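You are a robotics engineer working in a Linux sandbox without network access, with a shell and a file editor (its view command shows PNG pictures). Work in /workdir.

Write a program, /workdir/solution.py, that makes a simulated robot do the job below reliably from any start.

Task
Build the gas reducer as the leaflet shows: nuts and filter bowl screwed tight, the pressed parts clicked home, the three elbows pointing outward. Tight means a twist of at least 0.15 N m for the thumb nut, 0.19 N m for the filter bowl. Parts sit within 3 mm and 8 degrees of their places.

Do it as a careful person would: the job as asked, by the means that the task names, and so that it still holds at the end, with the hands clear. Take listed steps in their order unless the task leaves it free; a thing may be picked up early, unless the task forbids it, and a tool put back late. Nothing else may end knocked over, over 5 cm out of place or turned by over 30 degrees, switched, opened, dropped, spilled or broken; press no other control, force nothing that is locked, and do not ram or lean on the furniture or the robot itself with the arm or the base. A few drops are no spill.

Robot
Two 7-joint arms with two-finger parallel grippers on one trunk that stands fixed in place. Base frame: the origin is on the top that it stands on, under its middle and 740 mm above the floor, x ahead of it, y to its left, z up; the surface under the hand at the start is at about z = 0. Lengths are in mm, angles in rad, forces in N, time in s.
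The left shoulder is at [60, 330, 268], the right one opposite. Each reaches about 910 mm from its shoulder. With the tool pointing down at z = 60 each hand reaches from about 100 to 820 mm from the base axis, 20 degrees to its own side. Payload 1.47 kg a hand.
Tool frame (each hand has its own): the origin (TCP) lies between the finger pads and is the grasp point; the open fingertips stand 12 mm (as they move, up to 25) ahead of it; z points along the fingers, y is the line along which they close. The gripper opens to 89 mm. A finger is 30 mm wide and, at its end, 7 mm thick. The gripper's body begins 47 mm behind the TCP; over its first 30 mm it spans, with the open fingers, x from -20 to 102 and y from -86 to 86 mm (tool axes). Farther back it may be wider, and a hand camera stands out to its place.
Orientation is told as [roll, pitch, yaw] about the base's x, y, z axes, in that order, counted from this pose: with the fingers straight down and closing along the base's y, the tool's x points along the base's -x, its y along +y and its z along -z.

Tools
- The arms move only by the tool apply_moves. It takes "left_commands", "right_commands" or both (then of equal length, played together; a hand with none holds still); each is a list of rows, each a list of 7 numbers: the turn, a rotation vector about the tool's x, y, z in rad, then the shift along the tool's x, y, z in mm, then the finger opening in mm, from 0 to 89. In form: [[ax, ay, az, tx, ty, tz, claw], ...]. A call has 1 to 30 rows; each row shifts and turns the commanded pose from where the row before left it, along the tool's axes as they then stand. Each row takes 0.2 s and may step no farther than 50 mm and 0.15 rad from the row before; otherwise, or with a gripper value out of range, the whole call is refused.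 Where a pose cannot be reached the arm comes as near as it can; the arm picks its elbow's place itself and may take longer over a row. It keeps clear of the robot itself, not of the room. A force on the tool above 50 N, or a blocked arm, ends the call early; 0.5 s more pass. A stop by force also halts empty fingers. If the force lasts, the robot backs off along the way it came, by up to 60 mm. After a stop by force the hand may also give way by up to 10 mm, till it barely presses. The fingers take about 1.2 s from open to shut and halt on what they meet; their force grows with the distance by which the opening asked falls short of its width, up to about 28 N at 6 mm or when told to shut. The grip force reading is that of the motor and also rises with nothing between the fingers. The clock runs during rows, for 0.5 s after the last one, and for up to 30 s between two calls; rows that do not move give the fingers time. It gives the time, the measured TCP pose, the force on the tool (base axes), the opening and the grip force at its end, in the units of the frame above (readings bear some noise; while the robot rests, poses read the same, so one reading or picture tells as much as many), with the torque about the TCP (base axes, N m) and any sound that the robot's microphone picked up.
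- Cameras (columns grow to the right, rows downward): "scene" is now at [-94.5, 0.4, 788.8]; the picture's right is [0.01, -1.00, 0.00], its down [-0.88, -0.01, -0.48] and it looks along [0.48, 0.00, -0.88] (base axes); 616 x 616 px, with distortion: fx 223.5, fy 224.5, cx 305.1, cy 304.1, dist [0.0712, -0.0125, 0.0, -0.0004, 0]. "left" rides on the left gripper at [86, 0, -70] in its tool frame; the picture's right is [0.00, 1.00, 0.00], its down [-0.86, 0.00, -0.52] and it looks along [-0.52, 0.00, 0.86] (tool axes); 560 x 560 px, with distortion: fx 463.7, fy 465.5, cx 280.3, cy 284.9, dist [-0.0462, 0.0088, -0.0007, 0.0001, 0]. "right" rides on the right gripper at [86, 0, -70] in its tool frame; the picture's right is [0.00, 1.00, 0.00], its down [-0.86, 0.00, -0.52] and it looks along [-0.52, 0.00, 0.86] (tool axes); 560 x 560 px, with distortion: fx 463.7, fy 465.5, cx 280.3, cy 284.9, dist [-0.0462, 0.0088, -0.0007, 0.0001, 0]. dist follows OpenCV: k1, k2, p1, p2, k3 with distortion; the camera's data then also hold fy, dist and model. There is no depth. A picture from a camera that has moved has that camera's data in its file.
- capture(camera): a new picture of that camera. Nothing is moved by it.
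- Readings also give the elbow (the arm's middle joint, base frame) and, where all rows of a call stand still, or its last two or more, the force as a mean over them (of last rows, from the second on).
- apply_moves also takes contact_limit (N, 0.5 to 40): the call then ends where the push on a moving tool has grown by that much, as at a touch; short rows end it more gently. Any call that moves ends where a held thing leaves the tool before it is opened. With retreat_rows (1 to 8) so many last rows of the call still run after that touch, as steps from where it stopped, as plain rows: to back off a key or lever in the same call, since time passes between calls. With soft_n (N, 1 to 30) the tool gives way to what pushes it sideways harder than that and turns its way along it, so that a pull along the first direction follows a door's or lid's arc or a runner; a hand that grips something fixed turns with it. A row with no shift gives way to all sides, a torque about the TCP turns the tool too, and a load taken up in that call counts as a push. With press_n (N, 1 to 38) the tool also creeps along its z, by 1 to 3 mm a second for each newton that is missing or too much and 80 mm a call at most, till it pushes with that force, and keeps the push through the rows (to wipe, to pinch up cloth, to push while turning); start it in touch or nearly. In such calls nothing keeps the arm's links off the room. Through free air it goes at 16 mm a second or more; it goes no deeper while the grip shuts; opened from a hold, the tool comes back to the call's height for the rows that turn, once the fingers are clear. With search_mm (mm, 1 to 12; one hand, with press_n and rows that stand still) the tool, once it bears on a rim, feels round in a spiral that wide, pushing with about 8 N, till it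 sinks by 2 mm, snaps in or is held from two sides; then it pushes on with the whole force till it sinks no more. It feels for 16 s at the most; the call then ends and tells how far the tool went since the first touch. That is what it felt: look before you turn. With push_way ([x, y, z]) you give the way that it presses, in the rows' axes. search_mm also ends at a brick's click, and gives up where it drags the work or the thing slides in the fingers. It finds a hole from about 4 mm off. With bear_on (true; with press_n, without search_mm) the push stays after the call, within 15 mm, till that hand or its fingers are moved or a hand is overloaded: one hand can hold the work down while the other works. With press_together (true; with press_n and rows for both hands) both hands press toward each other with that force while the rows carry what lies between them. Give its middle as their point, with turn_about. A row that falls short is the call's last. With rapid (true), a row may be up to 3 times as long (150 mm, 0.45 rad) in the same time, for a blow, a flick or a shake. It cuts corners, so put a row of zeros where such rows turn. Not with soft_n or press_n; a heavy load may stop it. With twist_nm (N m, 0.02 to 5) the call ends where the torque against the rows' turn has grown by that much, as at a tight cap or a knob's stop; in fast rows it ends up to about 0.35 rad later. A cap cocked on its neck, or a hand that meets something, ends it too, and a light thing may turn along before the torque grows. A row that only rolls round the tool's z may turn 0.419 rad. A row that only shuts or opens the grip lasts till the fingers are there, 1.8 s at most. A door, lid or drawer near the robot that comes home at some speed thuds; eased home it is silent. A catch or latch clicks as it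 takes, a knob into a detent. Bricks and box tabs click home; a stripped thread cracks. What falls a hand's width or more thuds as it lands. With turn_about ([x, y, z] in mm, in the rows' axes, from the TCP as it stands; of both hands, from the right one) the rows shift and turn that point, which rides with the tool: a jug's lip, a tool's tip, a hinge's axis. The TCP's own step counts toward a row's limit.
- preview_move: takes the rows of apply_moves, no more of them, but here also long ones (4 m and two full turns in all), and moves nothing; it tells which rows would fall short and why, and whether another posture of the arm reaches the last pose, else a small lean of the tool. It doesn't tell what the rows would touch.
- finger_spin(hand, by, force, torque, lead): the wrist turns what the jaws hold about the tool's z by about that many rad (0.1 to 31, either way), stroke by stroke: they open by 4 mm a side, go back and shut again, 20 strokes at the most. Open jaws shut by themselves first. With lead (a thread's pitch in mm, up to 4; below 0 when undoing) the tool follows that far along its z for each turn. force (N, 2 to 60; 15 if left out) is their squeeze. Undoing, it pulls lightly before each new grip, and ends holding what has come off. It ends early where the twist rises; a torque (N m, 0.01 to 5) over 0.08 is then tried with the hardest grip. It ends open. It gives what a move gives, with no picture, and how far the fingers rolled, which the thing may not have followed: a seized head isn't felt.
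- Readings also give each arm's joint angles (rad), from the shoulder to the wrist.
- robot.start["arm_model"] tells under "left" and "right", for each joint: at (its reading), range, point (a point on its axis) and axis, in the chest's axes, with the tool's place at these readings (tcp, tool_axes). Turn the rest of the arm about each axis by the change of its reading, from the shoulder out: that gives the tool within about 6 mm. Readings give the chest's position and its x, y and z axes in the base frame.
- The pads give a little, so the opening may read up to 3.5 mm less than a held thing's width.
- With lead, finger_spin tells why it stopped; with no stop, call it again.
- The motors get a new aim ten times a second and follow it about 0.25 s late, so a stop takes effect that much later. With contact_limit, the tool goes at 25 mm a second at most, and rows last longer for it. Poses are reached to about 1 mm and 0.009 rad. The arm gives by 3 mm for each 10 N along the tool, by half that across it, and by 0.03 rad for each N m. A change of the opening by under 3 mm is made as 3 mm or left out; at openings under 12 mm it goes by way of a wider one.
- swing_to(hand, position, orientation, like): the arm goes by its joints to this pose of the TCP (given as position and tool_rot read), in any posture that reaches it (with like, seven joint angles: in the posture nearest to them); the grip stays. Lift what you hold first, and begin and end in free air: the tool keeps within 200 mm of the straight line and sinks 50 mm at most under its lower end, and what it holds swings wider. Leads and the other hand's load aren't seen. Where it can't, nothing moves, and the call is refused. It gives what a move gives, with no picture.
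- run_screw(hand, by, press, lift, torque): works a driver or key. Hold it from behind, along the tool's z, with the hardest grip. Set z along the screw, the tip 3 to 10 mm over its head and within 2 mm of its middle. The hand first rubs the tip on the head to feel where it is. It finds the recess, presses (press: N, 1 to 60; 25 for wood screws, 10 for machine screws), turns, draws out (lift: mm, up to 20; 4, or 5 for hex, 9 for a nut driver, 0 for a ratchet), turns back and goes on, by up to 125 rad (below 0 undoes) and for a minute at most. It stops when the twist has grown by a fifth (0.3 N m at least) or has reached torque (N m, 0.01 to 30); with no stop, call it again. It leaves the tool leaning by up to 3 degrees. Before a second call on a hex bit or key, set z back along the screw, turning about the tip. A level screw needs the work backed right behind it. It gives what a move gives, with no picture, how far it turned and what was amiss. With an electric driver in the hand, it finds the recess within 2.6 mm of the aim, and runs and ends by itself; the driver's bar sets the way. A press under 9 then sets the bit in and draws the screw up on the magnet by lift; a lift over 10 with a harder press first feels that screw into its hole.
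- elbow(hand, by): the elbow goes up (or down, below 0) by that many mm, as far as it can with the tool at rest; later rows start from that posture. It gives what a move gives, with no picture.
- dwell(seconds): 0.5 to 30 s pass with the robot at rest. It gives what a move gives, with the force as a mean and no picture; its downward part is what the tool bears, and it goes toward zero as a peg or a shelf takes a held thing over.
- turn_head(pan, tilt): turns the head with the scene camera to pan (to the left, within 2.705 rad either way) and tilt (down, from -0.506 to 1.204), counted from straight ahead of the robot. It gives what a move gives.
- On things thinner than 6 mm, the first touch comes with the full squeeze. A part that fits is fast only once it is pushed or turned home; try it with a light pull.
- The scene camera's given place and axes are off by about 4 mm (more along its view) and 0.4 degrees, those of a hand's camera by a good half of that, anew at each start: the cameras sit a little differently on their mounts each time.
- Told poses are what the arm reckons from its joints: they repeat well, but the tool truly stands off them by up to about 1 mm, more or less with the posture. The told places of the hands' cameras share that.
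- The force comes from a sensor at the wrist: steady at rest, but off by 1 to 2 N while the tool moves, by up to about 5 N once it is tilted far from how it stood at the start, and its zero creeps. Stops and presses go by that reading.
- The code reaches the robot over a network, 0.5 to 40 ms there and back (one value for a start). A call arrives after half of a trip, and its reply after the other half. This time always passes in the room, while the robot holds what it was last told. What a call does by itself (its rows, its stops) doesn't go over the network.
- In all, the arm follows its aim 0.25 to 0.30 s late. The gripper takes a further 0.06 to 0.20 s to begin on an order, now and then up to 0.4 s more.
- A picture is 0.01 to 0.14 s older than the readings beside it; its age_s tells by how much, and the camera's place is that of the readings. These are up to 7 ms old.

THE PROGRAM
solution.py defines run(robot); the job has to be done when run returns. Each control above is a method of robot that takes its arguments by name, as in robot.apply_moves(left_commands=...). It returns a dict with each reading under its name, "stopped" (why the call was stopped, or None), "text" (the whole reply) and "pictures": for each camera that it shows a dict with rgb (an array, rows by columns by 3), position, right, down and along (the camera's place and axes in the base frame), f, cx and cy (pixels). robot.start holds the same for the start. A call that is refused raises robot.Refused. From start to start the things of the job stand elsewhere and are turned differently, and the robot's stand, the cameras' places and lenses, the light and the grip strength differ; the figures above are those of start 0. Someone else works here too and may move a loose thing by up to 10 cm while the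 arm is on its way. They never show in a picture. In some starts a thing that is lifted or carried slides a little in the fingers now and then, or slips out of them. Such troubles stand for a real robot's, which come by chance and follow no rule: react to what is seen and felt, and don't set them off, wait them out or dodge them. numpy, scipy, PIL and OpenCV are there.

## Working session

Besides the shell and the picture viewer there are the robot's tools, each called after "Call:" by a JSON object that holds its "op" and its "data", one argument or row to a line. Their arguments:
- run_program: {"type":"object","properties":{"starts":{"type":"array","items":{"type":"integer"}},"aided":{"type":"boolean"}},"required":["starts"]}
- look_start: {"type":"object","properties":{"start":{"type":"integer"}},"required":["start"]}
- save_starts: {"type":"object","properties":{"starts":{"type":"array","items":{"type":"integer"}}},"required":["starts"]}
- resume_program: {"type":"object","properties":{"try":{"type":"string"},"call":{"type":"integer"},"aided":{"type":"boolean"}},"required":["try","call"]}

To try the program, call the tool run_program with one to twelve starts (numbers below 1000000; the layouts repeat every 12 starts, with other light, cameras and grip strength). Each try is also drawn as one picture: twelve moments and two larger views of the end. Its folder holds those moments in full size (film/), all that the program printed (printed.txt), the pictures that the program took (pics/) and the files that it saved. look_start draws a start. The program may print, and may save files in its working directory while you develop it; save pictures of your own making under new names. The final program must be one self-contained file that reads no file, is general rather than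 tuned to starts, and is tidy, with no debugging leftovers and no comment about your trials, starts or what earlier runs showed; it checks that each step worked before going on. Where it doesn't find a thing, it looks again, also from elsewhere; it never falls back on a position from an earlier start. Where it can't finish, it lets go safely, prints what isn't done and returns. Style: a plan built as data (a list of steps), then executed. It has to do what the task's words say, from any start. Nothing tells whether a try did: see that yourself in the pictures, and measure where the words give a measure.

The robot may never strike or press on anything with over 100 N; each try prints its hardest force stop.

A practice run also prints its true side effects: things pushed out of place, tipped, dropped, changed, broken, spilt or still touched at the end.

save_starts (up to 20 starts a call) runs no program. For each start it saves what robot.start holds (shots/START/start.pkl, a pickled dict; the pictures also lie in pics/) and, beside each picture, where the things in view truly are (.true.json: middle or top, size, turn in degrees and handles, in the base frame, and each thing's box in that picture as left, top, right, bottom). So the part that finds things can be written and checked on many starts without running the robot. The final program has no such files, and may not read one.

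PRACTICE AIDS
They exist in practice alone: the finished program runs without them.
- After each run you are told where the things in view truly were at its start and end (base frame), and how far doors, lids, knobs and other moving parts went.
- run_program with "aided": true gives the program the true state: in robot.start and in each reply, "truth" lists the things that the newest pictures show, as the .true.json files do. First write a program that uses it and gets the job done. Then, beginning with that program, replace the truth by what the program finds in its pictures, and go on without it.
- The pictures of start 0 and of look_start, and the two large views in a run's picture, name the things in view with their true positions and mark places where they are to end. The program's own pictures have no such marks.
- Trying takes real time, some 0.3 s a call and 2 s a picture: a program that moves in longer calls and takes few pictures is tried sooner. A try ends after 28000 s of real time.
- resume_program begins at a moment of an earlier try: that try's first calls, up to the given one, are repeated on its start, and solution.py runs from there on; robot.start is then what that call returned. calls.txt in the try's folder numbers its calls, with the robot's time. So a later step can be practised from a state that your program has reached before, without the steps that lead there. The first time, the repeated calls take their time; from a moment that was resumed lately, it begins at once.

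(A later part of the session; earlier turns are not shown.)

```bash
cd /workdir && cat dev/src/50_bench.py
```

```text
# ---------------------------------------------------------------- looking round

class Bench:
    """Both arms, and what their cameras have found on the table."""

    def __init__(self, robot):
        self.robot = robot
        self.arms = [Arm(robot, side) for side in ("left", "right")]
        self.busy = list(self.arms)
        self.trunk = [(HEAD_POLE, Pose())] + [(FOOT_ZONE, Pose(arm.chain.foot)) for arm in self.arms]
        self.outline = None
        self.fixtures = {}
        self.loose = []
        self.built = {}  # step: the pose of its part on the body
        self.tried = []  # the (arm, tool pose) pairs already used for the step in work
        self.upset = set()  # the kinds of which a part may have fallen or been knocked over

    @property
    def body(self):
        return self.fixtures[BODY]

    def assembly(self, without=None):
        return [(step.kind.shape, self.body @ pose) for step, pose in self.built.items() if step is not without]

    def things(self, without=None):
        return [*self.trunk, *self.fixtures.items(), *self.assembly(without),
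                *(part.thing for part in self.loose if part is not without)]

    def withdraw(self, arm):
        """Lifts the hand, and what it holds, till there is room round it."""
        outline, things = arm.outline(), self.things()
        for rise in range(0, 121, 10):
            balls = placed(outline, arm.aim.raised(rise))
            if lowest(balls) > TRAVEL_HEIGHT - 3 and clearance(balls, things) > 8:
                break
        if rise:
            arm.rise(rise, rest=2)

    def park(self, arm):
        self.withdraw(arm)
        for radius, bearing, height in ((430, 0.75, 330), (380, 0.6, 300), (480, 1.0, 280)):
            path = arm.route(arm.chain.from_polar((radius, bearing * arm.sign, height, 0, 0, np.pi)), self.things())
            if path:
                arm.travel(path, rest=0)
                arm.tidy_elbow()
                self.busy = [other for other in self.busy if other is not arm]
                return
            outward = unit((arm.aim.p - arm.chain.foot) * (1, 1, 0)) * np.clip(450 - arm.chain.polar(arm.aim)[0], -60, 60)
            path = arm.way_back(self.things()) or straight(arm.aim, arm.aim.raised(50).shifted(outward))
            arm.send(arm.rows(path) + arm.still(2), contact_limit=8)
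            if arm.pose.p[2] > 200:
                arm.tidy_elbow()
        raise Trouble(f"the {arm.side} arm finds no way to its side")

    def use(self, arm):
        for other in self.busy:
            if other is not arm:
                self.park(other)
        self.busy = [arm]

    def go(self, arm, goal, then=()):
        self.use(arm)
        path = arm.route(goal, self.things(), then, tries=2)
        if path:
            self.tried.append((arm, goal))
            arm.travel(path)
        return bool(path)

    def staleness(self, arm, pose):
        """A price for doing once more what has been tried already."""
        return sum(6 * np.exp(-(norm(pose.p - old.p) / 50) ** 2 - (norm(pose.R - old.R) / 1.3) ** 2)
                   for other, old in self.tried if other is arm)

    def effort(self, arm, pose):
        """A rough price for bringing this arm to the pose."""
        radius = norm((pose((0, 0, -190)) - arm.chain.foot)[:2])
        roll = arm.chain.polar(pose)[5] - np.pi
        return (max(0, 290 - radius, radius - 540) / 100) ** 2 + (roll / 2.4) ** 4 + sum(arm.chain.crowding([pose])) / 15

    def watch(self, point, distance, tilts=(0.0, 0.3, -0.3), along=None, arms=None, without=None):
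        """A picture of the point from the handiest viewpoint, if possible looking along the given heading."""
        things = self.things(without)
        options = []
        for arm, yaw, (rank, tilt) in itertools.product(arms or self.arms, yaws(16), enumerate(tilts)):
            goal = viewpoint(point, distance, yaw, tilt)
            price = self.effort(arm, goal) + self.staleness(arm, goal) + rank
            price += (arm not in self.busy) * 0.8 + abs(wrap(yaw - arm.pose.yaw)) / 6
            if along:
                price += 3 * min(abs(wrap(yaw - wanted)) for wanted in along)
            options.append((price, arm, goal))
        for _, arm, goal in sorted(options, key=first):
            balls = placed(hand_balls(89), goal)
            if lowest(balls) < TRAVEL_HEIGHT or clearance(balls, things) < 12 or not arm.chain.reaches(goal, things):
                continue
            if any(shape.hides(pose.inv(goal(LENS_PLACE)), pose.inv([point]))[0] for shape, pose in things):
                continue
            arm.claw = 89.0
            if self.go(arm, goal):
                return arm.look()
        return None

    def links(self, view):
        return [link for arm in self.arms for link in arm.links(with_hand=arm.mount is not view.mount)]

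    def find_fixtures(self):
        """Finds the table, the body, the leaflet and the parts plate with the head's camera."""
        for arm in self.busy:
            self.park(arm)
        for pan in (None, 0.0, 0.5, -0.5):
            if pan is not None:
                self.robot.turn_head(pan=pan, tilt=1.0)
            view = View(self.robot.capture(camera="scene")["pictures"]["scene"], Mount())
            self.outline, self.fixtures = table_outline(view), {}
            for shape, rows in ((BODY, (220, 420)), (LEAFLET, (480, 660)), (BLOCK, (220, 420))):
                if self.outline is not None:
                    scan = Scan(view, self.outline, self.things() + self.links(view))
                    found = scan.locate(shape, [vec(x, y, shape.half[2]) for x in rows for y in range(-500, 501, 200)])
                    dbg('fixture', found.pose.p, round(found.pose.yaw, 2), round(found.score, 2))
                    if found.score > 0.45:
                        self.fixtures[shape] = found.pose
            if len(self.fixtures) == 3:
                return
        if BODY not in self.fixtures or LEAFLET not in self.fixtures:
            raise Trouble("the reducer's body and its leaflet are not both in sight")

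    def calibrate(self, arm):
        """Learns how the hand's camera sits, and where the body is, from pictures of it; returns these."""
        ahead = heading(self.body.p - arm.chain.foot) + np.pi
        views = [self.watch(self.body((0, 0, RIM_TOP)), distance, tilts, [ahead + roll], [arm])
                 for distance, roll, tilts in ((200, 1.6, (0, 0.2)), (300, 0, (LENS_TILT, 0.3, 0)),
                                               (200, -1.6, (-0.2, 0, 0.2)))]
        views = sorted(filter(None, views), key=lambda view: view.pose.p[2])
        if len(views) < 2:
            raise Trouble(f"the {arm.side} camera cannot be brought over the body")
        turns = [turn(EZ * yaw) @ self.body.R for yaw in np.linspace(-0.1, 0.1, 9)]
        scan = Scan(views[-1], self.outline, self.trunk)
        pose = max(scan.placings(BODY, turns, self.body(BODY.middle), 40), key=first)[1]
        pose = fit(BODY, pose, views[-1:], (10, 10, 0, 0, 0, 0.05), (10, 6, 3)).pose
        for reaches in ((12, 8, 5, 3, 2, 2), (24, 18, 12, 8, 5, 3, 2, 2)):
            arm.mount.error = Pose()
            found = fit(BODY, pose, views, (5, 5, 0.4, 0, 0, 0.03), reaches, mount=arm.mount)
            dbg('calibrate', arm.side, found.pose.p, round(found.score, 2), arm.mount.error.p)
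            if found.score > 0.55:
                shift = (found.pose.p - self.body.p) * (1, 1, 0)
                self.fixtures = {shape: pose.shifted(shift) for shape, pose in self.fixtures.items()}
                self.fixtures[BODY] = found.pose
                return views
        raise Trouble(f"the body does not show clearly to the {arm.side} camera")

    def scan(self, view):
        if BLOCK in self.fixtures and view.sees(self.fixtures[BLOCK](BLOCK.corners)).mean() > 0.6:
            found = fit(BLOCK, self.fixtures[BLOCK], [view], (5, 5, 0, 0, 0, 0.03), (12, 6, 3))
            if found.score > 0.5:
                self.fixtures[BLOCK] = found.pose
        screens = [(HEAD_POLE, Pose()), *self.links(view), (LEAFLET, self.fixtures[LEAFLET])]
        stands = [(shape, pose) for shape, pose in self.fixtures.items() if shape is not LEAFLET]
        return Scan(view, self.outline, screens, stands + self.assembly())

    def take_in(self, view):
        """Brings the list of loose parts up to date with a picture, and returns the parts wholly shown in it."""
        scan = self.scan(view)
        fresh = [part for part in scan.parts(KINDS) if not self.behind_leaflet(part.middle[None])[0]]
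        whole = [part for part in fresh if part.whole]
        self.loose = whole + [part for part in self.loose if not any(map(part.overlaps, whole))
                              and not scan.shows(part.pose(part.kind.shape.balls[:, :3])).all()]
        self.loose += [part for part in fresh if not any(map(part.overlaps, self.loose))]
        dbg('seen', *(f'{p.kind.name}{p.middle[:2].round()}{p.pose.axis[2]:.0f}{"" if p.whole else "?"}' for p in fresh))
        return [part for part in fresh if part in self.loose]

    def behind_leaflet(self, points):
        x, y, _ = self.fixtures[LEAFLET].inv(points).T
        return (x > -5) & (np.abs(y) < 225)

    def survey(self, near, reach, enough, looks=18):
        """Looks the table over from above, from near a point outward, until enough() or all of it is seen."""
        corner, a, _, b = self.outline
        u, v = (np.linspace(0.03, 0.97, int(norm(side - corner) / 20)) for side in (a, b))
        cells = (corner + u[:, None, None] * (a - corner) + v[:, None] * (b - corner)).reshape(-1, 2)
        cells = np.c_[cells, np.full(len(cells), 15.0)]
        ranges = np.array([np.linalg.norm(cells - pose.p, axis=1) for _, pose in self.trunk])
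        cells = cells[(ranges.min(0) > 95) & (ranges[1:].min(0) < 760) & (cells[:, 0] > 0) & ~self.behind_leaflet(cells)
                      & (np.linalg.norm(cells - self.body.p, axis=1) > 90)]
        nearness, unseen = 1 / (1 + (np.linalg.norm(cells - near, axis=1) / reach) ** 4), np.ones(len(cells))
        close = np.linalg.norm(cells[::3, None, :2] - cells[:, :2], axis=2) < 190
        for _ in range(looks):
            if enough() or (close @ unseen).max() < 8:
                return
            weights = nearness * unseen ** 2
            handy = 1 + 2.0 * (cells[::3, 1] * self.busy[0].sign > -60 if self.busy else 0)
            around = close[np.argmax(close @ weights * handy)]
            target = cells[np.linalg.norm(cells - np.average(cells[around], 0, weights[around]), axis=1).argmin()]
            view = self.watch(target, 400, (LENS_TILT, 0.3, 0.0))
            unseen[around] *= 0.4
            if view:
                self.take_in(view)
                unseen[self.scan(view).shows(cells, margin=22)] = 0

    def inspect(self, part):
        """Looks at a part closely; returns the picture and what shows in it."""
        lengthwise = [heading(part.pose.axis), heading(-part.pose.axis)] if abs(part.pose.axis[2]) < 0.5 else None
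        for distance in (205, 270):
            view = self.watch(part.middle, distance, along=None if part.kind.folds else lengthwise, without=part)
            if view:
                self.loose = [other for other in self.loose if other is not part]
                return view, self.take_in(view)
        return None, []

    def find(self, kind, near):
        """A part of this kind on the table, freshly seen from close by."""
        tried = []

        def suspects():
            parts = [part for part in self.loose if part.odds.get(kind, 0) > 0.6
                     and sum(norm(part.middle - spot) < 15 for spot in tried) < 1 + (part.kind is kind)]
            return sorted(parts, key=lambda part: (-part.odds[kind], not part.whole, norm(part.middle - near)))

        for _ in range(8):
            self.survey(near, 130, suspects)
            if not suspects():
                break
            suspect = suspects()[0]
            near = suspect.middle
            tried.append(near)
            view, parts = self.inspect(suspect)
            for part in parts:
                if part.kind is kind and norm(part.middle - near) < 25:
                    part.view = view
                    return part
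        return None

    def scans_round(self, stand):
        """Scans of the body or the parts plate from four sides."""
        pose, scans = self.fixtures[stand], []
        on_it = self.assembly() if stand is BODY else []
        for yaw in yaws(4):
            view = self.watch(pose((0, 0, 2 * stand.half[2] + 45)), 200, (0.2, 0, 0.4), [yaw])
            if view:
                found = fit(stand, pose, [view], (3, 3, 0.7, 0, 0, 0.015), (8, 5, 3, 2), on_it)
                dbg('stand', found.pose.p - pose.p, round(found.score, 2))
                view = view.within(found.pose @ pose.inv) if found.score > 0.35 else view
                scans.append(Scan(view, self.outline, self.links(view), [(stand, pose), *on_it]))
        return scans

    def hunt(self, kind, stands, least):
        """A part of this kind that has fallen onto one of the stands, if one fits with at least this score."""
        for scans in filter(None, map(self.scans_round, stands)):
            found = find_fallen(kind, scans)
            if found.score > least:
                part = Part(kind, found.pose, whole=False)
                part.view = max(scans, key=lambda scan: scan.worth(*part.thing, scan.marks)).view
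                self.loose = [part] + [other for other in self.loose if not part.overlaps(other)]
                return part
        return None

    def lacking(self, kind):
        """Whether fewer parts of this kind are known to lie on the table than are still needed."""
        at_hand = sum(part.kind is kind and part.whole and not floor_under(part.middle, self.fixtures.items())
                      for part in self.loose)
        return at_hand < sum(step.kind is kind and step not in self.built for step in PLAN)

    def seek(self, kind, near):
        """A loose part of this kind. One that was lost near the point comes first, as it may lie in the way."""
        stands, close = [stand for stand in (BODY, BLOCK) if stand in self.fixtures], []
        if kind in self.upset:
            self.loose = [part for part in self.loose if part.odds]
            self.survey(near, 130, lambda: not self.lacking(kind), looks=2)
            close = [stand for stand in stands if self.lacking(kind)
                     and (np.abs(self.fixtures[stand].inv(near)) < stand.half + 130).all()]
        part = self.hunt(kind, close, 0.55) or self.find(kind, near) or self.hunt(kind, stands, 0.42)
        if not part:
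            raise Trouble(f"no {kind.name} is to be seen")
        return part
```

```bash
cd /workdir && cat dev/src/60_job.py
```

```text
# ---------------------------------------------------------------- handling parts

TILTS = (0.0, 0.3, -0.3, 0.45, -0.45, 0.6, -0.6, 0.8, 0.95, 1.08)
SLACKS = (9.0, 5.5, 3.2)  # by how much the fingers open to let go, as the room allows
HIGHEST_RELEASE = 15.0  # over the table, where a tilted hand can't get lower with a part that it has turned over


@dataclass
class Grasp:
    tool: Pose
    pinch: Pinch
    tilt: float
    aside: float
    cramped: bool  # close to the robot, a tilted hand holds back a little and comes and goes aslant
    opening: float = 0.0

    def above(self, by):
        return self.tool.raised(by).shifted(-1.3 * by * self.cramped * self.tool.axis * (1, 1, 0))

    @property
    def headroom(self):
        return max(45.0, TRAVEL_HEIGHT + 3 - lowest(placed(hand_balls(round(self.opening)), self.tool)))

    @property
    def lifted(self):
        return self.above(TRAVEL_HEIGHT + 3)


def grasp_at(pose, pinch, yaw, tilt, aside, cramped=False):
    """The grasp whose pads reach down past the pinch's middle with their end or, if tilted, with a corner."""
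    middle = pose(pinch.middle)
    depth = min(pinch.depth * (1 if abs(pose.axis[2]) > 0.9 else 1.2), middle[2] - 1.6)
    from_side = min(15.0, depth * (0.85 if cramped else 0.5) / max(abs(np.sin(tilt)), 1e-6))
    from_end = (depth - from_side * abs(np.sin(tilt))) / np.cos(tilt)
    R = attitude(yaw, tilt)
    on_pad = vec((from_side - 15) * np.sign(tilt) + aside, 0, tip_reach(pinch.width) - from_end)
    return Grasp(Pose(middle - R @ on_pad, R), pinch, tilt, aside, cramped)


def grasps(pinches, pose, tilts, cramped=False):
    for pinch in pinches:
        if pinch.way is None and abs(pose.axis[2]) > 0.95:
            ways = yaws(24)
        else:
            way = unit(pose.R @ pinch.way if pinch.way else np.cross(pose.axis, EZ))
            ways = yaws(2) + heading(way) - np.pi / 2 if abs(way[2]) < 0.45 else ()
        for yaw, tilt, aside in itertools.product(ways, tilts, {pinch.aside, -pinch.aside}):
            if not (tilt and aside):
                yield grasp_at(pose, pinch, yaw, tilt, aside, cramped and abs(tilt) < 0.7)


def squared(held, pinch):
    """The part's pose in the hand once the pads have closed on it."""
    way = held.R @ pinch.way if pinch.way else EY - held.axis * held.axis[1]
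    middle = held(pinch.middle)
    return held.turned(rotvec(swing(way, EY * np.sign(way[1]))), middle).shifted(-EY * middle[1])


def seen_in_hand(kind, pose, view):
    """A held part's pose, corrected a little, or a lot where the picture shows that it has slid or rolled."""
    middle, pivot = pose(kind.shape.middle), view.tool.R[:, 1]
    sight = unit(middle - view.pose.p)
    own = unit(pose.axis - pivot * (pose.axis @ pivot)) if kind.folds else view.tool.axis
    axes = np.c_[np.cross(pivot, own), pivot, own]
    firm = fit(kind.shape, pose, [view], (1, 1, 1, 0.004, 0.015, 0.008 * bool(kind.folds)), (5, 3, 2), axes=axes)
    guesses = [pose]
    if firm.score < 0.6:
        turns = [0 * own, 0.2 * pivot, -0.2 * pivot] + [own * angle for angle in (-0.2, -0.1, 0.1, 0.2) if kind.folds]
        guesses = [pose.turned(by, middle).raised(-drop) for by in turns for drop in (0, 3, 7)]
    slid = best_fit(fit(kind.shape, guess, [view], (2, 1, 2, 0.02, 0.07, 0.07 * bool(kind.folds)), (10, 6, 4, 3, 2),
                        axes=axes) for guess in guesses)
    change = rotvec(slid.pose.R @ firm.pose.R.T)
    moved = norm(np.cross(slid.pose(kind.shape.middle) - firm.pose(kind.shape.middle), sight))
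    moved += norm(change) * kind.shape.radius
    for f in firm, slid: dbg('hold', (f.pose(kind.shape.middle) - middle) @ view.tool.R, rotvec(f.pose.R @ pose.R.T) @ axes * 57.3, round(f.score, 2))
    if moved > 1 and slid.score > firm.score + max(0.1, 0.7 * norm(change)):
        dbg('slid')
        return slid.pose
    return firm.pose.shifted(sight * (sight @ (middle - firm.pose(kind.shape.middle))))


def room_to_open(tool, width, slack, things):
    """The gap round a hand that lets go here; the palm is to keep farther off than the fingers."""
    balls = placed(np.r_[hand_balls(round(width)), hand_balls(round(width + slack))], tool)
    fingers, palm = balls[balls[:, 3] < 8], balls[balls[:, 3] > 8]
    return min(clearance(fingers, things, 5), lowest(fingers) + 1, clearance(palm, things, 10) - 5, lowest(palm) - 5)


def shortfall(tool, width):
    """By how much a hand has to stay above this pose to keep off the table."""
    balls = placed(hand_balls(round(width)), tool)
    return max(0.0, 0.5 - lowest(balls), 8 - lowest(balls[balls[:, 3] > 8]))


@dataclass
class Move:
    arm: Arm
    grasp: Grasp
    goal: Pose  # of the part
    rise: float  # from how far above the goal it comes straight down
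    price: float
    effort: float
    path: list = None


@dataclass
class Sweep:
    """Tool poses that an empty hand is to go through, coming down on the first."""
    tools: list
    opening: float
    price: float = 0.0
    bearing: bool = False  # whether it presses down as it goes


class Hands(Bench):
    """Picking parts up, carrying them and putting them down."""

    def options(self, part, goals, rise, tilts, things):
        """Moves of the part to one of the (price, pose) goals with room and reach at both ends, the handiest first."""
        kind, ends, options = part.kind, {}, []
        cramped = clearance(placed(kind.shape.balls, part.pose), self.trunk, 40) < 40
        for grasp in grasps(kind.pinches, part.pose, tilts, cramped):
            width = grasp.pinch.width
            for grasp.opening in (width + 14, width + 8):
                balls = placed(hand_balls(round(grasp.opening)), *map(grasp.above, (0, 12, 30, 60)))
                room = clearance(balls, things, 7)
                if room > 4:
                    break
            if room < 1.5 or lowest(balls[balls[:, 3] > 8]) < 6 or clearance(balls, [part.thing], 1) < 0.5:
                continue
            in_part = squared(grasp.tool.inv @ part.pose, grasp.pinch).inv
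            first_price = 4 / room + (grasp.opening < width + 10) * 0.5 + kind.pinches.index(grasp.pinch)
            starts = [(arm, self.effort(arm, grasp.tool), self.staleness(arm, grasp.tool) + 0.6 * (arm not in self.busy))
                      for arm in self.arms]
            for price, goal in goals:
                tool = goal @ in_part
                lean = angle_between(tool.axis, -EZ)
                if lean > 1.0:
                    continue
                key = (*tool.p.round(), *tool.R[:, 1:].ravel().round(2), width)
                if key not in ends:
                    lift = shortfall(tool, width)
                    room = room_to_open(tool.raised(lift), width, SLACKS[-1], things)
                    ends[key] = lift, room, [self.effort(arm, tool) for arm in self.arms]
                lift, room, efforts = ends[key]
                if room > 0.3 and lift < HIGHEST_RELEASE:
                    price += 8 / (room + 0.5) + 4 * (grasp.tilt ** 2 + 1.5 * lean ** 2) + 1.5 * (lean > 0.1) + lift
                    price += first_price + norm(rotvec(tool.R @ grasp.tool.R.T)) / 5
                    goal, tool = goal.raised(lift), tool.raised(lift)
                    options += [(Move(arm, grasp, goal, rise, price + extra + a + b, a + b), tool, key)
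                                for (arm, a, extra), b in zip(starts, efforts)]
        known = {}
        for move, tool, key in sorted(options, key=lambda option: option[0].price):
            grasp, chain = move.grasp, move.arm.chain
            for name, poses in ((id(grasp), (grasp.tool, grasp.lifted)), (key, (tool, tool.raised(rise)))):
                if (chain, name) not in known:
                    known[chain, name] = all(chain.reaches(pose, things) for pose in poses)
                if not known[chain, name]:
                    break
            else:
                yield move, tool

    def choose(self, part, goals, rise, tilts=TILTS, easy=False):
        """The handiest move whose whole path is open; with easy, only one that strains no arm."""
        things, failed = self.things(without=part), []
        for move, tool in self.options(part, goals, rise, tilts, things):
            arm, grasp = move.arm, move.grasp
            if len(failed) > 30:
                break
            alike = sum(other is arm and norm(rotvec(R.T @ grasp.tool.R)) < 0.28 for other, R in failed)
            if alike >= 3 or easy and move.effort > 5:
                continue
            failed.append((arm, grasp.tool.R))
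            loaded = np.r_[hand_balls(round(grasp.pinch.width)), placed(part.kind.shape.balls, tool.inv @ move.goal)]
            there = next(arm.routes(grasp.above(grasp.headroom), self.things(), (grasp.tool, grasp.lifted)), None)
            back = there and next(arm.routes(tool.raised(rise), things, [tool], (grasp.lifted, there[2]), loaded), None)
            if back and not (easy and max(Chain.sprawl(there[2]), Chain.sprawl(back[2])) > 0.8):
                self.use(arm)
                if arm.permits(there[0], [grasp.tool]) and arm.permits(there[0], [grasp.lifted], *back[:2]):
                    move.path = there[0]
                    dbg('move', arm.side, 'yaw', round(grasp.tool.yaw, 2), 'tilt', grasp.tilt, 'open', grasp.opening, 'to', move.goal.p.round(), 'yaw', round(tool.yaw, 2), 'tries', len(failed), 'price', round(move.price, 1), 'effort', round(move.effort, 1), 'sprawl', round(Chain.sprawl(there[2]), 2), round(Chain.sprawl(back[2]), 2))
                    return move
        dbg('no move', len(failed))
        return None

    def still_there(self, part, pose, view, reaches):
        """The part's pose as this picture has it, provided that nobody has moved it."""
        seen = refit(part.kind, pose, [view], reaches, self.things(without=part))
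        worth, shown = self.scan(view).worth(part.kind.shape, seen.pose)
        dbg('there', seen.pose.p - pose.p, round(seen.score, 2), round(worth / max(shown, 1), 2))
        on_body = pose(part.kind.shape.corners)[:, 2].min() > 25
        if seen.score < (0.3 if worth > 0.25 * shown or on_body else 0.55) or norm(seen.pose.p - pose.p) > 5:
            raise Trouble(f"the {part.kind.name} is no longer where it was")
        return seen.pose

    def pick(self, part, move):
        """Takes the part and lifts it. If it turns out to lie the other way up, it is left, and False returned."""
        arm, grasp, kind, others = move.arm, move.grasp, part.kind, self.things(without=part)
        self.tried.append((arm, grasp.tool))
        arm.claw = grasp.opening
        arm.travel(move.path, rest=3)
        above = arm.look()
        rocking = 0.003 if abs(part.pose.axis[2]) > 0.999 else 0.08
        pose = self.still_there(part, part.pose, above, (12, 8, 5, 3, 2))
        pose = refit(kind, pose, [above, part.view], (5, 3, 2), others, rocking).pose
        pose = refit(kind, pose, [above], (3, 2), others).pose
        alike = [other.tool for other in grasps([grasp.pinch], pose, [grasp.tilt], grasp.cramped)
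                 if other.aside == grasp.aside]
        tool = grasp.tool = min(alike, key=lambda other: norm(other.R - grasp.tool.R), default=grasp.tool)
        arm.line(grasp.above(grasp.headroom - 10))
        if arm.line(tool, rest=3, contact_limit=6)["stopped"] and arm.pose.p[2] > tool.p[2] + 1.5:
            raise Trouble(f"the fingers met something over the {kind.name}")
        between = arm.look()
        freedom = vec(3, 3, 0.5 + 10 * rocking, rocking, rocking, 0.05 if kind.folds or rocking > 0.01 else 0)
        if (kind.lies or kind in self.upset) and not kind.reversible:
            over = other_way_up(kind, pose, [part.view, above, between], freedom + (0, 0, 0.5, 0, 0, 0), others)
            if over:
                part.pose = over
                arm.line(grasp.above(grasp.headroom), rest=2)
                return False
        self.still_there(part, pose, between, (8, 5, 3, 2))
        pose = fit(kind.shape, pose, [above, between], freedom, (5, 3, 2, 2), others).pose
        dbg('between', pose(kind.shape.middle), 'up', pose.R[2], 'off', arm.pose.p - tool.p)
        held = squared(arm.pose.inv @ pose, grasp.pinch)
        arm.grip(grasp.pinch.width - grasp.pinch.squeeze)
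        dbg('width', round(arm.width - grasp.pinch.width, 1))
        if not -3.2 < arm.width - grasp.pinch.width < 4.8:
            arm.grip(grasp.opening)
            raise Trouble(f"the fingers did not close on the {kind.name} as they should")
        self.loose.remove(part)
        arm.load = Part(kind, held)
        self.carry(arm, straight(arm.aim, grasp.lifted, step=20), rest=0)
        return True

    def carry(self, arm, path, rest=3):
        name, width = arm.load.kind.name, arm.width
        try:
            arm.travel(path, rest)
        except Trouble:
            if arm.load:
                raise
        if not arm.load or arm.width < width - 4:
            arm.load = None
            raise Trouble(f"the {name} slipped out of the fingers")

    def bring(self, arm, goal, rise):
        """Carries the held part to rise above the goal and sees how it sits in the fingers there."""
        tool = goal @ arm.load.pose.inv
        path = arm.route(tool.raised(rise), self.things(), [tool])
        if not path:
            self.park(arm)
            self.use(arm)
            path = arm.load and arm.route(tool.raised(rise), self.things(), [tool])
        if not path:
            raise Trouble("the part could not be brought to its place")
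        self.carry(arm, path)
        view = arm.look()
        arm.load.pose = arm.pose.inv @ seen_in_hand(arm.load.kind, arm.pose @ arm.load.pose, view)
        return view

    def let_go(self, arm):
        """Opens the fingers and lifts them off; returns where the part was left."""
        part, things = Part(arm.load.kind, arm.pose @ arm.load.pose), self.things()
        slack = next((s for s in SLACKS if room_to_open(arm.pose, arm.width, s, things) > 2), SLACKS[-1])
        arm.grip(arm.width + slack)
        arm.load = None
        rows = arm.rows([arm.aim.raised(up) for up in (5, 12, 24, 38, 52)]) + arm.still(1)
        arm.claw = min(89.0, arm.claw + 20)
        arm.send(rows + arm.still(3))
        return part

    def free_spots(self, part):
        """Places on the table with room round them, the roomiest in both arms' reach first."""
        things, spots = self.things(without=part), []
        for x, y in itertools.product(range(165, 481, 35), range(-450, 451, 35)):
            spot = vec(x, y + self.body.p[1], 0)
            room = clearance(np.array([(*spot[:2], 8, 0)]), things, 130)
            reach = [norm(spot - arm.chain.foot) for arm in self.arms]
            if room > part.kind.shape.radius + 22 and cv2.pointPolygonTest(self.outline, tuple(spot[:2]), True) > 90:
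                spots.append((min(abs(r - 450) for r in reach) / 3 + max(0, max(reach) - 680) / 3 - room, spot))
        chosen = []
        for _, spot in sorted(spots, key=first):
            if all(norm(spot - other) > 90 for other in chosen):
                chosen.append(spot)
        return chosen[:6]

    def set_down(self, arm, goal):
        self.bring(arm, goal, TRAVEL_HEIGHT + 3)
        tool = goal @ arm.load.pose.inv
        arm.line(Pose((*tool.p[:2], arm.aim.p[2]), tool.R))
        if arm.line(tool.raised(4), contact_limit=5)["stopped"]:
            raise Trouble("something is in the way on the table")
        arm.feel(tool.raised(-5))
        if arm.load:
            part = self.let_go(arm)
            self.loose.append(Part(part.kind, part.pose, {part.kind: 1.0}))

    def put_aside(self, arm):
        """Lays what the hand holds on the table, the way up that comes easiest."""
        load, things, options = arm.load, self.things(), []
        for rank, spot in enumerate(self.free_spots(load)):
            for rest, spin, yaw in itertools.product(load.kind.rests, yaws(load.kind.folds or 24), yaws(8)):
                goal = load.kind.shape.resting(turn(EZ * yaw) @ rest @ turn(EZ * spin), spot)
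                tool = goal @ load.pose.inv
                lean = angle_between(tool.axis, -EZ)
                if lean < 1.2 and abs(tool.R[2, 1]) < 0.3 and (not spin or abs(rest[2, 2]) < 0.99):
                    lift = shortfall(tool, arm.width)
                    price = self.effort(arm, tool) + lean + rank / 2 + 2 * (not load.kind.usual(rest)) + lift / 3
                    options.append((price + 3 * abs(tool.R[2, 1]), goal.raised(lift), tool.raised(lift)))
        for _, goal, tool in sorted(options, key=first)[:60]:
            if (room_to_open(tool, arm.width, SLACKS[-1], things) > 0 and arm.chain.reaches(tool, things)
                    and arm.route(tool.raised(TRAVEL_HEIGHT + 3), things, [tool], tries=2)):
                return self.set_down(arm, goal)
        raise Trouble(f"there is no place to put the {load.kind.name} down")

    def detour(self, part, aims):
        """A move to where, and as, the part can be taken to its aims(pose); failing that, one that raises it."""
        kind, things, spots = part.kind, self.things(without=part), self.free_spots(part)
        now = min(kind.rests, key=lambda rest: norm(rest[2] - part.pose.R[2]) if kind.folds == 1
                  else abs(rest[2, 2] - part.pose.axis[2]))
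        if kind.folds != 1 and abs(now[2, 2]) < 0.99:
            now = now @ turn(EZ * (heading(now[2]) - heading(part.pose.R[2])))
        better = [rest for rest in kind.rests
                  if rest[2, 2] > now[2, 2] + 0.2 and (kind.usual(rest) or abs(rest[2, 2]) < 0.1)][:3]
        for final, rests in ((True, [now] + better), (False, better)):
            goals = []
            for (rank, spot), rest in itertools.product(enumerate(spots), rests):
                plain = abs(rest[2, 2]) > 0.95 and not kind.folds
                for yaw in yaws(1 if plain else 8):
                    goal = kind.shape.resting(turn(EZ * yaw) @ rest, spot)
                    onward = next(self.options(Part(kind, goal), *aims(goal), things), None) if final else None
                    if (onward or not final) and norm(spot - part.middle) + 60 * norm(goal.axis - part.pose.axis) > 50:
                        price = rank / 3 + (onward[0].price + onward[0].effort if onward else 0)
                        goals.append([(price, goal.turned(EZ * spin, spot)) for spin in yaws(12 if plain else 1)])
            goals.sort(key=lambda alike: alike[0][0])
            move = goals and self.choose(part, sum(goals[:16 if final else 48], []), TRAVEL_HEIGHT + 3)
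            if move:
                return move
        return None

    def stand_over(self, sweeps, without, frame=Pose()):
        """Brings a hand over the start of the handiest of the sweeps; returns that arm and that sweep."""
        things, options = self.things(without), []
        for sweep in sweeps:
            tools = [frame @ tool for tool in sweep.tools]
            balls = hand_balls(round(sweep.opening))
            hover = tools[0].raised(max(45.0, TRAVEL_HEIGHT + 3 - lowest(placed(balls, tools[0]))))
            swept = placed(balls, *tools, tools[0].raised(8), tools[0].raised(20), hover)
            room = min(clearance(swept, things, 6), lowest(swept))
            for arm in self.arms if room > 0.8 else ():
                price = sweep.price + self.effort(arm, tools[0]) + self.effort(arm, tools[-1]) + self.staleness(arm, hover)
                price += 4 / room + (arm not in self.busy) + abs(wrap(hover.yaw - arm.pose.yaw)) / 3
                options.append((price, arm, sweep, hover, tools))
        in_reach = (option for option in sorted(options, key=first) if option[1].chain.reaches(option[4][0], things))
        for _, arm, sweep, hover, tools in itertools.islice(in_reach, 24):
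            if self.go(arm, hover, tools):
                return arm, sweep
        raise Trouble(f"the {without.kind.name} cannot be reached from above")

    def nudges(self, part):
        """Sweeps of the shut fingertips that move a part into the open, from behind it or bearing on its top."""
        shape, things = part.kind.shape, self.things(without=part)
        corners, foot = part.pose(shape.corners), part.pose(shape.weight_centre) * (1, 1, 0)
        top = corners[:, 2].max()
        for angle in yaws(16):
            way = toward(angle)
            gaps = [clearance(placed(shape.balls, part.pose.shifted(way * by).raised(4)), things, 90)
                    for by in (0, 6, 20, 40)]
            if min(gaps[1:]) < min(gaps[0] - 0.5, 15):
                continue
            gain = 2 * sum(np.sqrt(np.abs(gaps)))
            for roll, height in itertools.product(yaws(4), (3, PLATE_TOP + 2.5, BLOCK_TOP + 2.5)):
                behind = ((foot - corners) @ way).max() + 9.5 + 8.5 * abs(np.cos(roll))
                start = Pose(foot - way * behind, attitude(angle + roll)).raised(height + tip_reach(0))
                if height < top - 3:
                    yield Sweep([start.shifted(way * by) for by in (0, 15, 30, 50)], 0, 3 * abs(np.cos(roll)) - gain)
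            for roll, lean in itertools.product(yaws(4), (0, 0.6, -0.6)):
                R = attitude(angle + roll) @ turn(EX * lean)
                start = Pose(foot - R @ vec(0, 6.5 * np.sign(lean), tip_reach(0)), R).raised(top)
                price = 14 + 3 * abs(np.cos(roll) if lean else np.sin(roll)) + 4 * bool(lean)
                yield Sweep([start.shifted(way * by) for by in (0, 20, 40)], 0, price - gain, bearing=True)

    def nudge_clear(self, part):
        """Moves a part away from what it lies against."""
        arm, sweep = self.stand_over(self.nudges(part), part)
        self.still_there(part, part.pose, arm.look(), (12, 8, 5, 3, 2))
        start, end = sweep.tools[0], sweep.tools[-1]
        arm.grip(0)
        arm.line(start.raised(5 * sweep.bearing), rest=2, contact_limit=4)
        if not sweep.bearing:
            arm.line(arm.aim.shifted(end.p - start.p), rest=2, contact_limit=6)
            arm.line(arm.aim.shifted(unit(start.p - end.p) * 3))
        elif arm.feel(start.raised(-4)):
            rows = arm.rows(straight(arm.aim, arm.aim.shifted(end.p - start.p), 2))
            arm.send(arm.still(4) + rows + arm.still(2), press_n=4, push_way=(-arm.pose.R[2]).tolist())
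            arm.relax()
        arm.rise(TRAVEL_HEIGHT, rest=2)
        part.pose = part.pose.shifted((end.p - start.p) * 0.75)
```

```bash
cd /workdir && cat dev/src/70_build.py; cat dev/harness.py dev/build.sh dev/faults.py
```

```text
# ---------------------------------------------------------------- building

class Job(Hands):
    """The actions that the plan is made of."""

    def __init__(self, robot):
        super().__init__(robot)
        self.last_seen = None  # where to begin looking for the part in work
        self.astray = None  # that part, if it has just been seen to lie otherwise than it should

    @property
    def clicked(self):
        """Whether the part in work has been heard to snap home."""
        return any(arm.clicks for arm in self.arms)

    def prepare(self):
        self.find_fixtures()
        views = [view for arm in self.arms for view in self.calibrate(arm)]
        guesses = [self.fixtures[LEAFLET].shifted((x, y, 0)) for x in (-8, 4) for y in (-12, 0, 12)]
        found = best_fit(fit(LEAFLET, guess, views, (10, 10, 0, 0, 0, 0.03), (25, 15, 8, 4, 2)) for guess in guesses)
        dbg('leaflet', found.pose.p, found.pose.p - self.fixtures[LEAFLET].p, round(found.score, 2), round(found.shown))
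        if found.score > 0.42 and found.shown > 400:
            self.fixtures[LEAFLET] = found.pose
        self.survey(self.body((-60, 0, 0)), 380, lambda: not any(map(self.lacking, KINDS)))

    def sight_body(self, arm, view):
        """Corrects the body's place as this camera sees it from here."""
        others = self.assembly() + ([(arm.load.kind.shape, arm.pose @ arm.load.pose)] if arm.load else [])
        found = fit(BODY, self.body, [view], (2, 2, 0.7, 0, 0, 0.01), (8, 5, 3, 2), others)
        dbg('body', found.pose.p, round(found.pose.yaw, 4), round(found.score, 2), round(found.shown))
        if found.score > 0.35 and found.shown > 400:
            self.fixtures[BODY] = found.pose

    def top_near(self, step):
        """The height of the tallest thing over which the step's part comes down."""
        tops = [step.mouth]
        for shape, pose in [(BODY, Pose())] + [(done.kind.shape, pose) for done, pose in self.built.items()]:
            points = pose(shape.balls[:, :3])
            tops += list(points[np.linalg.norm(points[:, :2] - step.place, axis=1) < step.kind.shape.radius + 8, 2])
        return max(tops)

    def aims(self, step, pose):
        """The priced poses in which a part that now lies like this may be let go, the rise over them and the tilts."""
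        kind = step.kind
        if "point" in step.then:
            turns = [(abs(yaw) + bool(yaw), yaw) for yaw in np.arange(-3, 4) / 3]
        else:
            turns = [(0, yaw + (0 if kind.folds else pose.yaw)) for yaw in yaws(kind.folds or 24)]
        height = step.seat + step.proud
        if pose.axis[2] < 0.9:
            height = max(height, step.mouth - 5)
        goals = [(price, self.body @ step.at(height, yaw)) for price, yaw in turns]
        return goals, max(self.top_near(step) + 16, TRAVEL_HEIGHT) - height, (0.0,) if kind in UPRIGHT_ONLY else TILTS

    def held_at(self, arm):
        """Where the held part's underside is, in the body's frame."""
        if not arm.load:
            raise Trouble("the part left the fingers on its way in")
        return (self.body.inv @ arm.pose @ arm.load.pose).p

    def insert(self, step, move):
        """Brings the held part over its place and feels it in."""
        arm, wanted, rest = move.arm, self.body.inv @ move.goal, step.seat + step.proud
        for _ in range(3):
            self.sight_body(arm, self.bring(arm, self.body @ wanted, move.rise))
            tool = self.body @ wanted @ arm.load.pose.inv
            if room_to_open(tool, arm.width, 0, self.things()) < -0.5:
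                raise Trouble(f"the {step.kind.name} sits askew in the fingers")
            arm.line(tool.raised(move.rise - 2))
            arm.line(tool.raised(self.top_near(step) + 3 - wanted.p[2]), step=10, rest=2)
            stopped = arm.feel(tool.raised(rest - 3.5 - wanted.p[2]))
            dbg('touch', stopped, (self.body.inv @ arm.pose @ arm.load.pose).p - step.at(rest).p if arm.load else None)
            for leeway in (step.leeway, 1.3, 1.3):
                before = self.held_at(arm)[2]
                if not stopped or before < rest + leeway or step.snug:
                    break
                reply = arm.send(arm.still(4), press_n=6, search_mm=4, push_way=(-arm.pose.R[2]).tolist())
                dbg('search', (self.body.inv @ arm.pose @ arm.load.pose).p - step.at(rest).p if arm.load else None, str(reply['stopped'])[28:90])
                if self.held_at(arm)[2] > before - 2:
                    break
            for force in (5, 10, 15, 20, 25, 30, 35) if step.snug else ():
                if step.seat < self.held_at(arm)[2] < step.mouth + 1 - force / 8 and not arm.clicks:
                    arm.push(force)
                    dbg('pushed', force, (self.body.inv @ arm.pose @ arm.load.pose).p - step.at(rest).p if arm.load else None, arm.force, arm.clicks)
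            entered = self.held_at(arm)[2] < max(rest + 1.5, rest + step.leeway, step.mouth - 3)
            arm.relax()
            dbg('relaxed', (self.body.inv @ arm.pose @ arm.load.pose).p - step.at(rest).p if arm.load else None, arm.force - arm.unloaded)
            if norm(self.held_at(arm)[:2] - step.place) < (5 if arm.pose.axis[2] < -0.99 else 8) and entered:
                return
            self.carry(arm, straight(arm.aim, Pose((*arm.aim.p[:2], tool.p[2] + move.rise), arm.aim.R), step=10))
        raise Trouble(f"the {step.kind.name} does not go in")

    def measure(self, step, views, yaw):
        """The fit, in the body's frame, of the part that should stand at its place with about this yaw."""
        shape, spin = step.kind.shape, 0.1 * bool(step.kind.folds)
        others = [(BODY, Pose())] + [(done.kind.shape, pose) for done, pose in self.built.items() if done is not step]

        def best(guesses, shift=0.3, tilt=0.015):
            return best_fit(fit(shape, guess, views, (shift, shift, 1.5, tilt, tilt, spin), (7, 5, 3, 2), others,
                                pivot=shape.middle * EZ) for guess in guesses)

        if spin:
            turns = yaw + np.arange(-5, 6) * 0.07
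            yaw = best(flat_pose(*step.place, step.seat + step.proud / 2, angle) for angle in turns).pose.yaw
        upright = [flat_pose(*step.place, height, yaw) for height in np.arange(step.seat, step.seat + step.proud + 6, 2.5)]
        found = best(upright)
        if found.score < 0.6:
            leaning = [pose.turned(toward(way) * 0.18, pose.p) for pose in upright[::2] for way in yaws(6)]
            askew = best(upright + leaning * (len(views) > 1), 1.5, 0.08)
            found = askew if askew.score > found.score + 0.06 else found
        dbg('measure', len(views), found.pose.p - step.at(step.seat).p, found.pose.axis[:2] * 57.3, 'yaw', round(wrap(found.pose.yaw - step.yaw) * 57.3, 1), round(found.score, 2), round(found.shown))
        return found

    def examine(self, arm, step):
        """Makes sure that the step's part stands in its place, looking from other sides where in doubt."""
        pose, view, views = self.built[step], arm.look(), []
        for turned in (None, 1.6, -3.2):
            if turned:
                top = self.body(pose((0, 0, 2 * step.kind.shape.half[2] + 2)))
                view = self.watch(top, 200, along=[arm.pose.yaw + turned], arms=[arm]) or view
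            self.sight_body(arm, view)
            views.append(view.within(self.body))
            found = self.measure(step, views, pose.yaw)
            if found.score > 0.45 and step.admits(found.pose):
                self.built[step] = found.pose
                return
        del self.built[step]
        if found.score > 0.45:
            self.astray = Part(step.kind, self.body @ found.pose, whole=False, view=view)
            self.loose.append(self.astray)
            raise Trouble(f"the {step.kind.name} stands askew")
        raise Trouble(f"the {step.kind.name} does not show in its place")

    def fetch(self, step):
        """Finds the step's part and takes it in a grip that suits its place, laying it differently first if need be."""
        aims = partial(self.aims, step)
        for laid in range(7):
            part, self.astray = self.astray or self.seek(step.kind, self.last_seen), None
            self.last_seen = part.middle
            for arm in self.busy:
                if arm.drift > 1.3:
                    self.park(arm)
            move = self.choose(part, *aims(part.pose), easy=laid < 2)
            detour = None if move else self.detour(part, aims)
            move = move or detour or self.choose(part, *aims(part.pose))
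            if not move:
                self.nudge_clear(part)
            elif not self.pick(part, move):
                self.astray = part
            elif detour:
                self.last_seen = move.goal.p
                self.set_down(move.arm, move.goal)
            else:
                return move
        raise Trouble(f"no grip was found for the {step.kind.name}")

    def set_in(self, step):
        move = self.fetch(step)
        for arm in self.arms:
            arm.clicks = 0
        try:
            self.insert(step, move)
            left_at = self.let_go(move.arm).pose
        except Trouble as trouble:
            if move.arm.load or norm((move.arm.pose.p - move.goal.p)[:2]) > 40:
                raise
            print(f"{step.kind.name}: {trouble} over its place")
            left_at = move.goal
            move.arm.rise(max(3.0, move.goal.p[2] + move.rise + 35 - move.arm.pose.p[2]))
            move.arm.grip(move.grasp.pinch.width + 29)
        self.built[step] = self.body.inv @ left_at
        self.examine(move.arm, step)

    def attend(self, step, sweeps):
        """Stands over the handiest of the sweeps, given in the body's frame, and looks at the body from there."""
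        arm, sweep = self.stand_over(sweeps, step, self.body)
        self.sight_body(arm, arm.look())
        arm.grip(sweep.opening)
        return arm, sweep

    def straddle(self, step, sweeps):
        """Lowers the open fingers round the step's part, to the start of the handiest of the sweeps."""
        arm, sweep = self.attend(step, sweeps)
        tool = self.body @ sweep.tools[0]
        arm.line(tool.raised(30))
        if arm.line(tool, rest=2, contact_limit=5)["stopped"]:
            raise Trouble(f"the fingers met something beside the {step.kind.name}")
        return arm, sweep

    def turnings(self, step):
        """Ways to turn an elbow in its port outward, wholly or in part."""
        height, error = self.built[step].p[2], wrap(self.built[step].yaw - step.yaw)
        shares = (0, 0.3, 0.5, 0.7) if abs(error) > 0.4 else (0,)
        for pinch, yaw, aside, left in itertools.product(step.kind.pinches[:2], yaws(2), (0, 6, -6, 10, -10), shares):
            hold = grasp_at(Pose(), pinch, yaw, 0.0, aside).tool
            yield Sweep([step.at(height, angle) @ hold for angle in np.linspace(error, error * left, 8)],
                        pinch.width + 7, 6 * left + abs(aside) / 10 + 2 * step.kind.pinches.index(pinch))

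    def point(self, step):
        """Turns an elbow in its port till it points outward."""
        for _ in range(6):
            if abs(wrap(self.built[step].yaw - step.yaw)) < (0.13 if self.clicked else 0.05):
                return
            if self.clicked:
                break
            arm, sweep = self.straddle(step, self.turnings(step))
            arm.grip(sweep.opening - 11)
            arm.send(arm.rows(through([arm.aim] + [self.body @ tool for tool in sweep.tools[1:]])) + arm.still(2))
            arm.load = Part(step.kind, sweep.tools[0].inv @ self.built.pop(step))
            self.built[step] = self.body.inv @ self.let_go(arm).pose
            self.examine(arm, step)
        raise Trouble(f"the {step.kind.name} does not turn to point outward")

    def press(self, step):
        """Presses on the part's top with the shut fingers, harder and harder, till it clicks."""
        if self.clicked:
            return
        top = self.built[step]((0, 0, 2 * step.kind.shape.half[2])) + EZ * tip_reach(0)
        to_go = max(0.5, self.built[step].p[2] - step.seat)
        arm, sweep = self.attend(step, [Sweep([Pose(top - EZ * down, attitude(yaw)) for down in (0, to_go)], 0)
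                                        for yaw in yaws(16)])
        tool = self.body @ sweep.tools[0]
        arm.line(tool.raised(6), step=15, rest=2)
        arm.feel(tool.raised(-5))
        dbg('top', round(self.body.inv(arm.pose.p)[2] - tip_reach(0) - 2 * step.kind.shape.half[2] - step.seat, 2))
        for force in (12, 18, 24, 29, 34, 38, 38):
            if not arm.clicks:
                arm.push(force)
                dbg('pressed', force, round(self.body.inv(arm.pose.p)[2] - tip_reach(0) - 2 * step.kind.shape.half[2] - step.seat, 2), arm.force, arm.clicks)
        if arm.clicks:
            arm.push(15)
        arm.relax()
        arm.line(tool.raised(25), step=10, rest=2)
        arm.grip(50)
        self.examine(arm, step)
        if not arm.clicks:
            raise Trouble(f"the {step.kind.name} did not click")

    def screw(self, step):
        """Runs a nut or the bowl down its thread and tightens it."""
        pinch, height = step.kind.pinches[0], self.built[step].p[2]
        to_go, tight = height - step.seat, 0
        arm, sweep = self.straddle(step, [Sweep([grasp.tool, grasp.tool.raised(-to_go)], pinch.width + 9)
                                          for grasp in grasps([pinch], step.at(height), [0.0])])
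        seated = sweep.tools[-1]
        for _ in range(6):
            reply = arm.note(self.robot.finger_spin(hand=arm.side, by=25, force=20, lead=step.pitch,
                                                    torque=step.torque * TORQUE_MARGIN))
            dbg('spun', self.body.inv(arm.pose.p) - seated.p, reply.get('fingers rolled'), reply['stopped'])
            to_go = max(0.0, to_go - step.pitch * reply["fingers rolled"] / (2 * np.pi))
            tight = tight + 1 if "torque" in (reply["stopped"] or "") else 0
            if tight == 2:
                break
            arm.line(self.body @ seated.raised(to_go), rest=2)
        arm.rise(50, rest=3)
        self.examine(arm, step)
        if tight < 2 or self.built[step].p[2] > step.seat + 2.2:
            raise Trouble(f"the {step.kind.name} did not come tight on its seat")

    def recover(self):
        """Frees the hands after something has gone wrong."""
        for arm in self.busy:
            self.last_seen = arm.pose.p * (1, 1, 0)
            self.withdraw(arm)
            if arm.load:
                self.put_aside(arm)

    def carry_out(self, step):
        """Does one step of the plan, trying again where it can; tells whether it is done."""
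        self.last_seen, self.tried = self.body(step.at(0).p), []
        for attempt in range(ATTEMPTS):
            try:
                dbg('=====', step.kind.name)
                if attempt:
                    self.recover()
                for arm in self.busy:
                    if arm.drift > 1.3 or attempt > 2:
                        self.park(arm)
                if step not in self.built:
                    self.set_in(step)
                for action in step.then:
                    getattr(self, action)(step)
                return True
            except (Trouble, self.robot.Refused) as trouble:
                print(f"{step.kind.name}: {trouble}")
                self.upset.add(step.kind)
        return False

    def stand_back(self):
        for action in (self.recover, *(lambda arm=arm: self.park(arm) for arm in self.busy)):
            try:
                action()
            except (Trouble, self.robot.Refused) as trouble:
                print(trouble)


def run(robot):
    job, to_do = Job(robot), list(PLAN)
    try:
        job.prepare()
        while to_do and job.carry_out(to_do[0]):
            to_do.pop(0)
    except (Trouble, robot.Refused) as trouble:
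        print(trouble)
    job.stand_back()
    print("Not done: " + ", ".join(step.kind.name for step in to_do) if to_do else "The gas reducer is built.")


# ================= development harness (not part of the final program)
import pickle as _pk, time as _tm, sys as _sys
np.set_printoptions(precision=2, suppress=True, linewidth=170)
class _Tap:
    def __init__(s, robot):
        s._r = robot; s.start = robot.start; s.Refused = robot.Refused; s.n = 0; s.shots = []; s.f = open('log.txt', 'w'); s.truth = {}; s.t0=_tm.time(); s.wait=0
    def __getattr__(s, name):
        fn = getattr(s._r, name)
        def call(**kw):
            short = {k: (v if not k.endswith('commands') else (len(v), np.round(np.sum(v, 0)[:6], 2).tolist(), v[-1][6])) for k, v in kw.items()}
            t=_tm.time()
            try: r = fn(**kw)
            except s.Refused as e:
                s.f.write(f'REFUSED {name} {short} {e}\n'); raise
            finally: s.wait+=_tm.time()-t
            s.n += 1
            h = kw.get('hand') or next((k[:-9] for k in kw if k.endswith('_commands')), None)
            extra = [l for l in r['text'].split('\n') if not l.startswith(('left_', 'right_', 'time', 'chest', 'head', 'left joints', 'right joints'))]
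            st = ''
            if h and h + '_position' in r:
                st = ' '.join(str(r[h + '_' + k]).replace(' ', '') for k in ('position', 'tool_rot', 'wrist_force', 'moment', 'grip_width', 'grip_force')) + ' q' + str(np.round(r[h + '_joint angles'], 1).tolist()).replace(' ', '')
            if name == 'capture': st = f'#{len(s.shots)}'; extra = []; s.shots.append(dict(n=s.n, cam=kw['camera'], truth=r.get('truth')))
            s.f.write(f"{s.n} t{r.get('time')} {name} {str(short).replace(' ','').replace('_commands','')} -> {st} {' | '.join(extra)}\n"); s.f.flush()
            return r
        return call
_TAP = None
_look = Arm.look
def _look2(self):
    v = _look(self); v.index = len(_TAP.shots) - 1; v.truth = _TAP.shots[-1]['truth']
    _TAP.shots[-1].update(tool=(self.pose.p, self.pose.R), opening=self.width, q=self.q, mount=(self.mount.error.p, self.mount.error.R), by=_sys._getframe(1).f_code.co_name)
    return v
Arm.look = _look2
_prepare = Job.prepare
def _prepare2(self):
    _prepare(self); P = lambda p: (p.p, p.R)
    _pk.dump(dict(start={k: v for k, v in self.robot.start.items() if k != 'pictures'}, outline=self.outline, fixtures={n: P(self.fixtures[s]) for n, s in (('BODY', BODY), ('BLOCK', BLOCK), ('LEAFLET', LEAFLET)) if s in self.fixtures},
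                  loose=[(p.kind.name, P(p.pose), p.whole) for p in self.loose]), open('state.pkl', 'wb'))
Job.prepare = _prepare2
_print = print
def print(*a, quiet=False, sep=" "):
    if _TAP: _TAP.f.write('## ' + ' '.join(map(str, a)) + '\n'); _TAP.f.flush()
    if not quiet: _print(*a, sep=sep)
def dbg(*a): print(*a, quiet=True)
_inner = run
def run(robot):
    global _TAP
    _TAP = _Tap(robot)
    try: _inner(_TAP)
    finally:
        _pk.dump(_TAP.shots, open('shots.pkl', 'wb')); print(f'real {_tm.time()-_TAP.t0:.0f}s, in calls {_TAP.wait:.0f}s, pictures {len(_TAP.shots)}')
#!/bin/bash
# build.sh [experiment.py]: development build with the logging harness
cd /workdir; cat dev/src/*.py $1 dev/harness.py > solution.py; python3 -m py_compile solution.py


FAULT_P = 0.5
_RNG = None; _PEND = []
_carry = Hands.carry
def _carry2(self, arm, path, rest=3):
    import sys
    who = sys._getframe(1).f_code.co_name
    if arm.load and _PEND and _PEND[0] == who:
        _PEND.pop(); k = int(_RNG.integers(0, len(path))) + (who == 'pick'); name = arm.load.kind.name
        rows = (arm.rows(path) + arm.still(5))[:k + 4]
        arm.claw = min(89.0, arm.width + 5)
        rows = [r[:6] + [arm.claw] if i >= k else r for i, r in enumerate(rows)]
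        arm.trail = [arm.aim] + path
        arm.send(rows); arm.load = None
        print('INJECT', name, who, k, len(path), self.body.inv(arm.pose.p).round())
        raise Trouble('slip')
    return _carry(self, arm, path, rest)
Hands.carry = _carry2
def run(robot):
    global _RNG
    _RNG = np.random.default_rng(int(robot.start['pictures']['scene']['rgb'].sum()))
    job, failed = Job(robot), []
    job.prepare()
    for step in PLAN:
        if COVER in failed and step.kind in (NUT, CAP) or SPRING in failed and step.kind is SPRING_SEAT or DIAPHRAGM in failed and step.kind in (SPRING, SPRING_SEAT) or ELEMENT in failed and step.kind is MAGNET: continue
        _PEND[:] = [('bring' if _RNG.random() < .8 else 'pick')] if _RNG.random() < FAULT_P else []
        if not job.carry_out(step):
            failed.append(step.kind); print('FAILED', step.kind.name); _PEND.clear(); job.stand_back(); job.astray = None
    job.stand_back()
    print('failed:', [k.name for k in failed])
```

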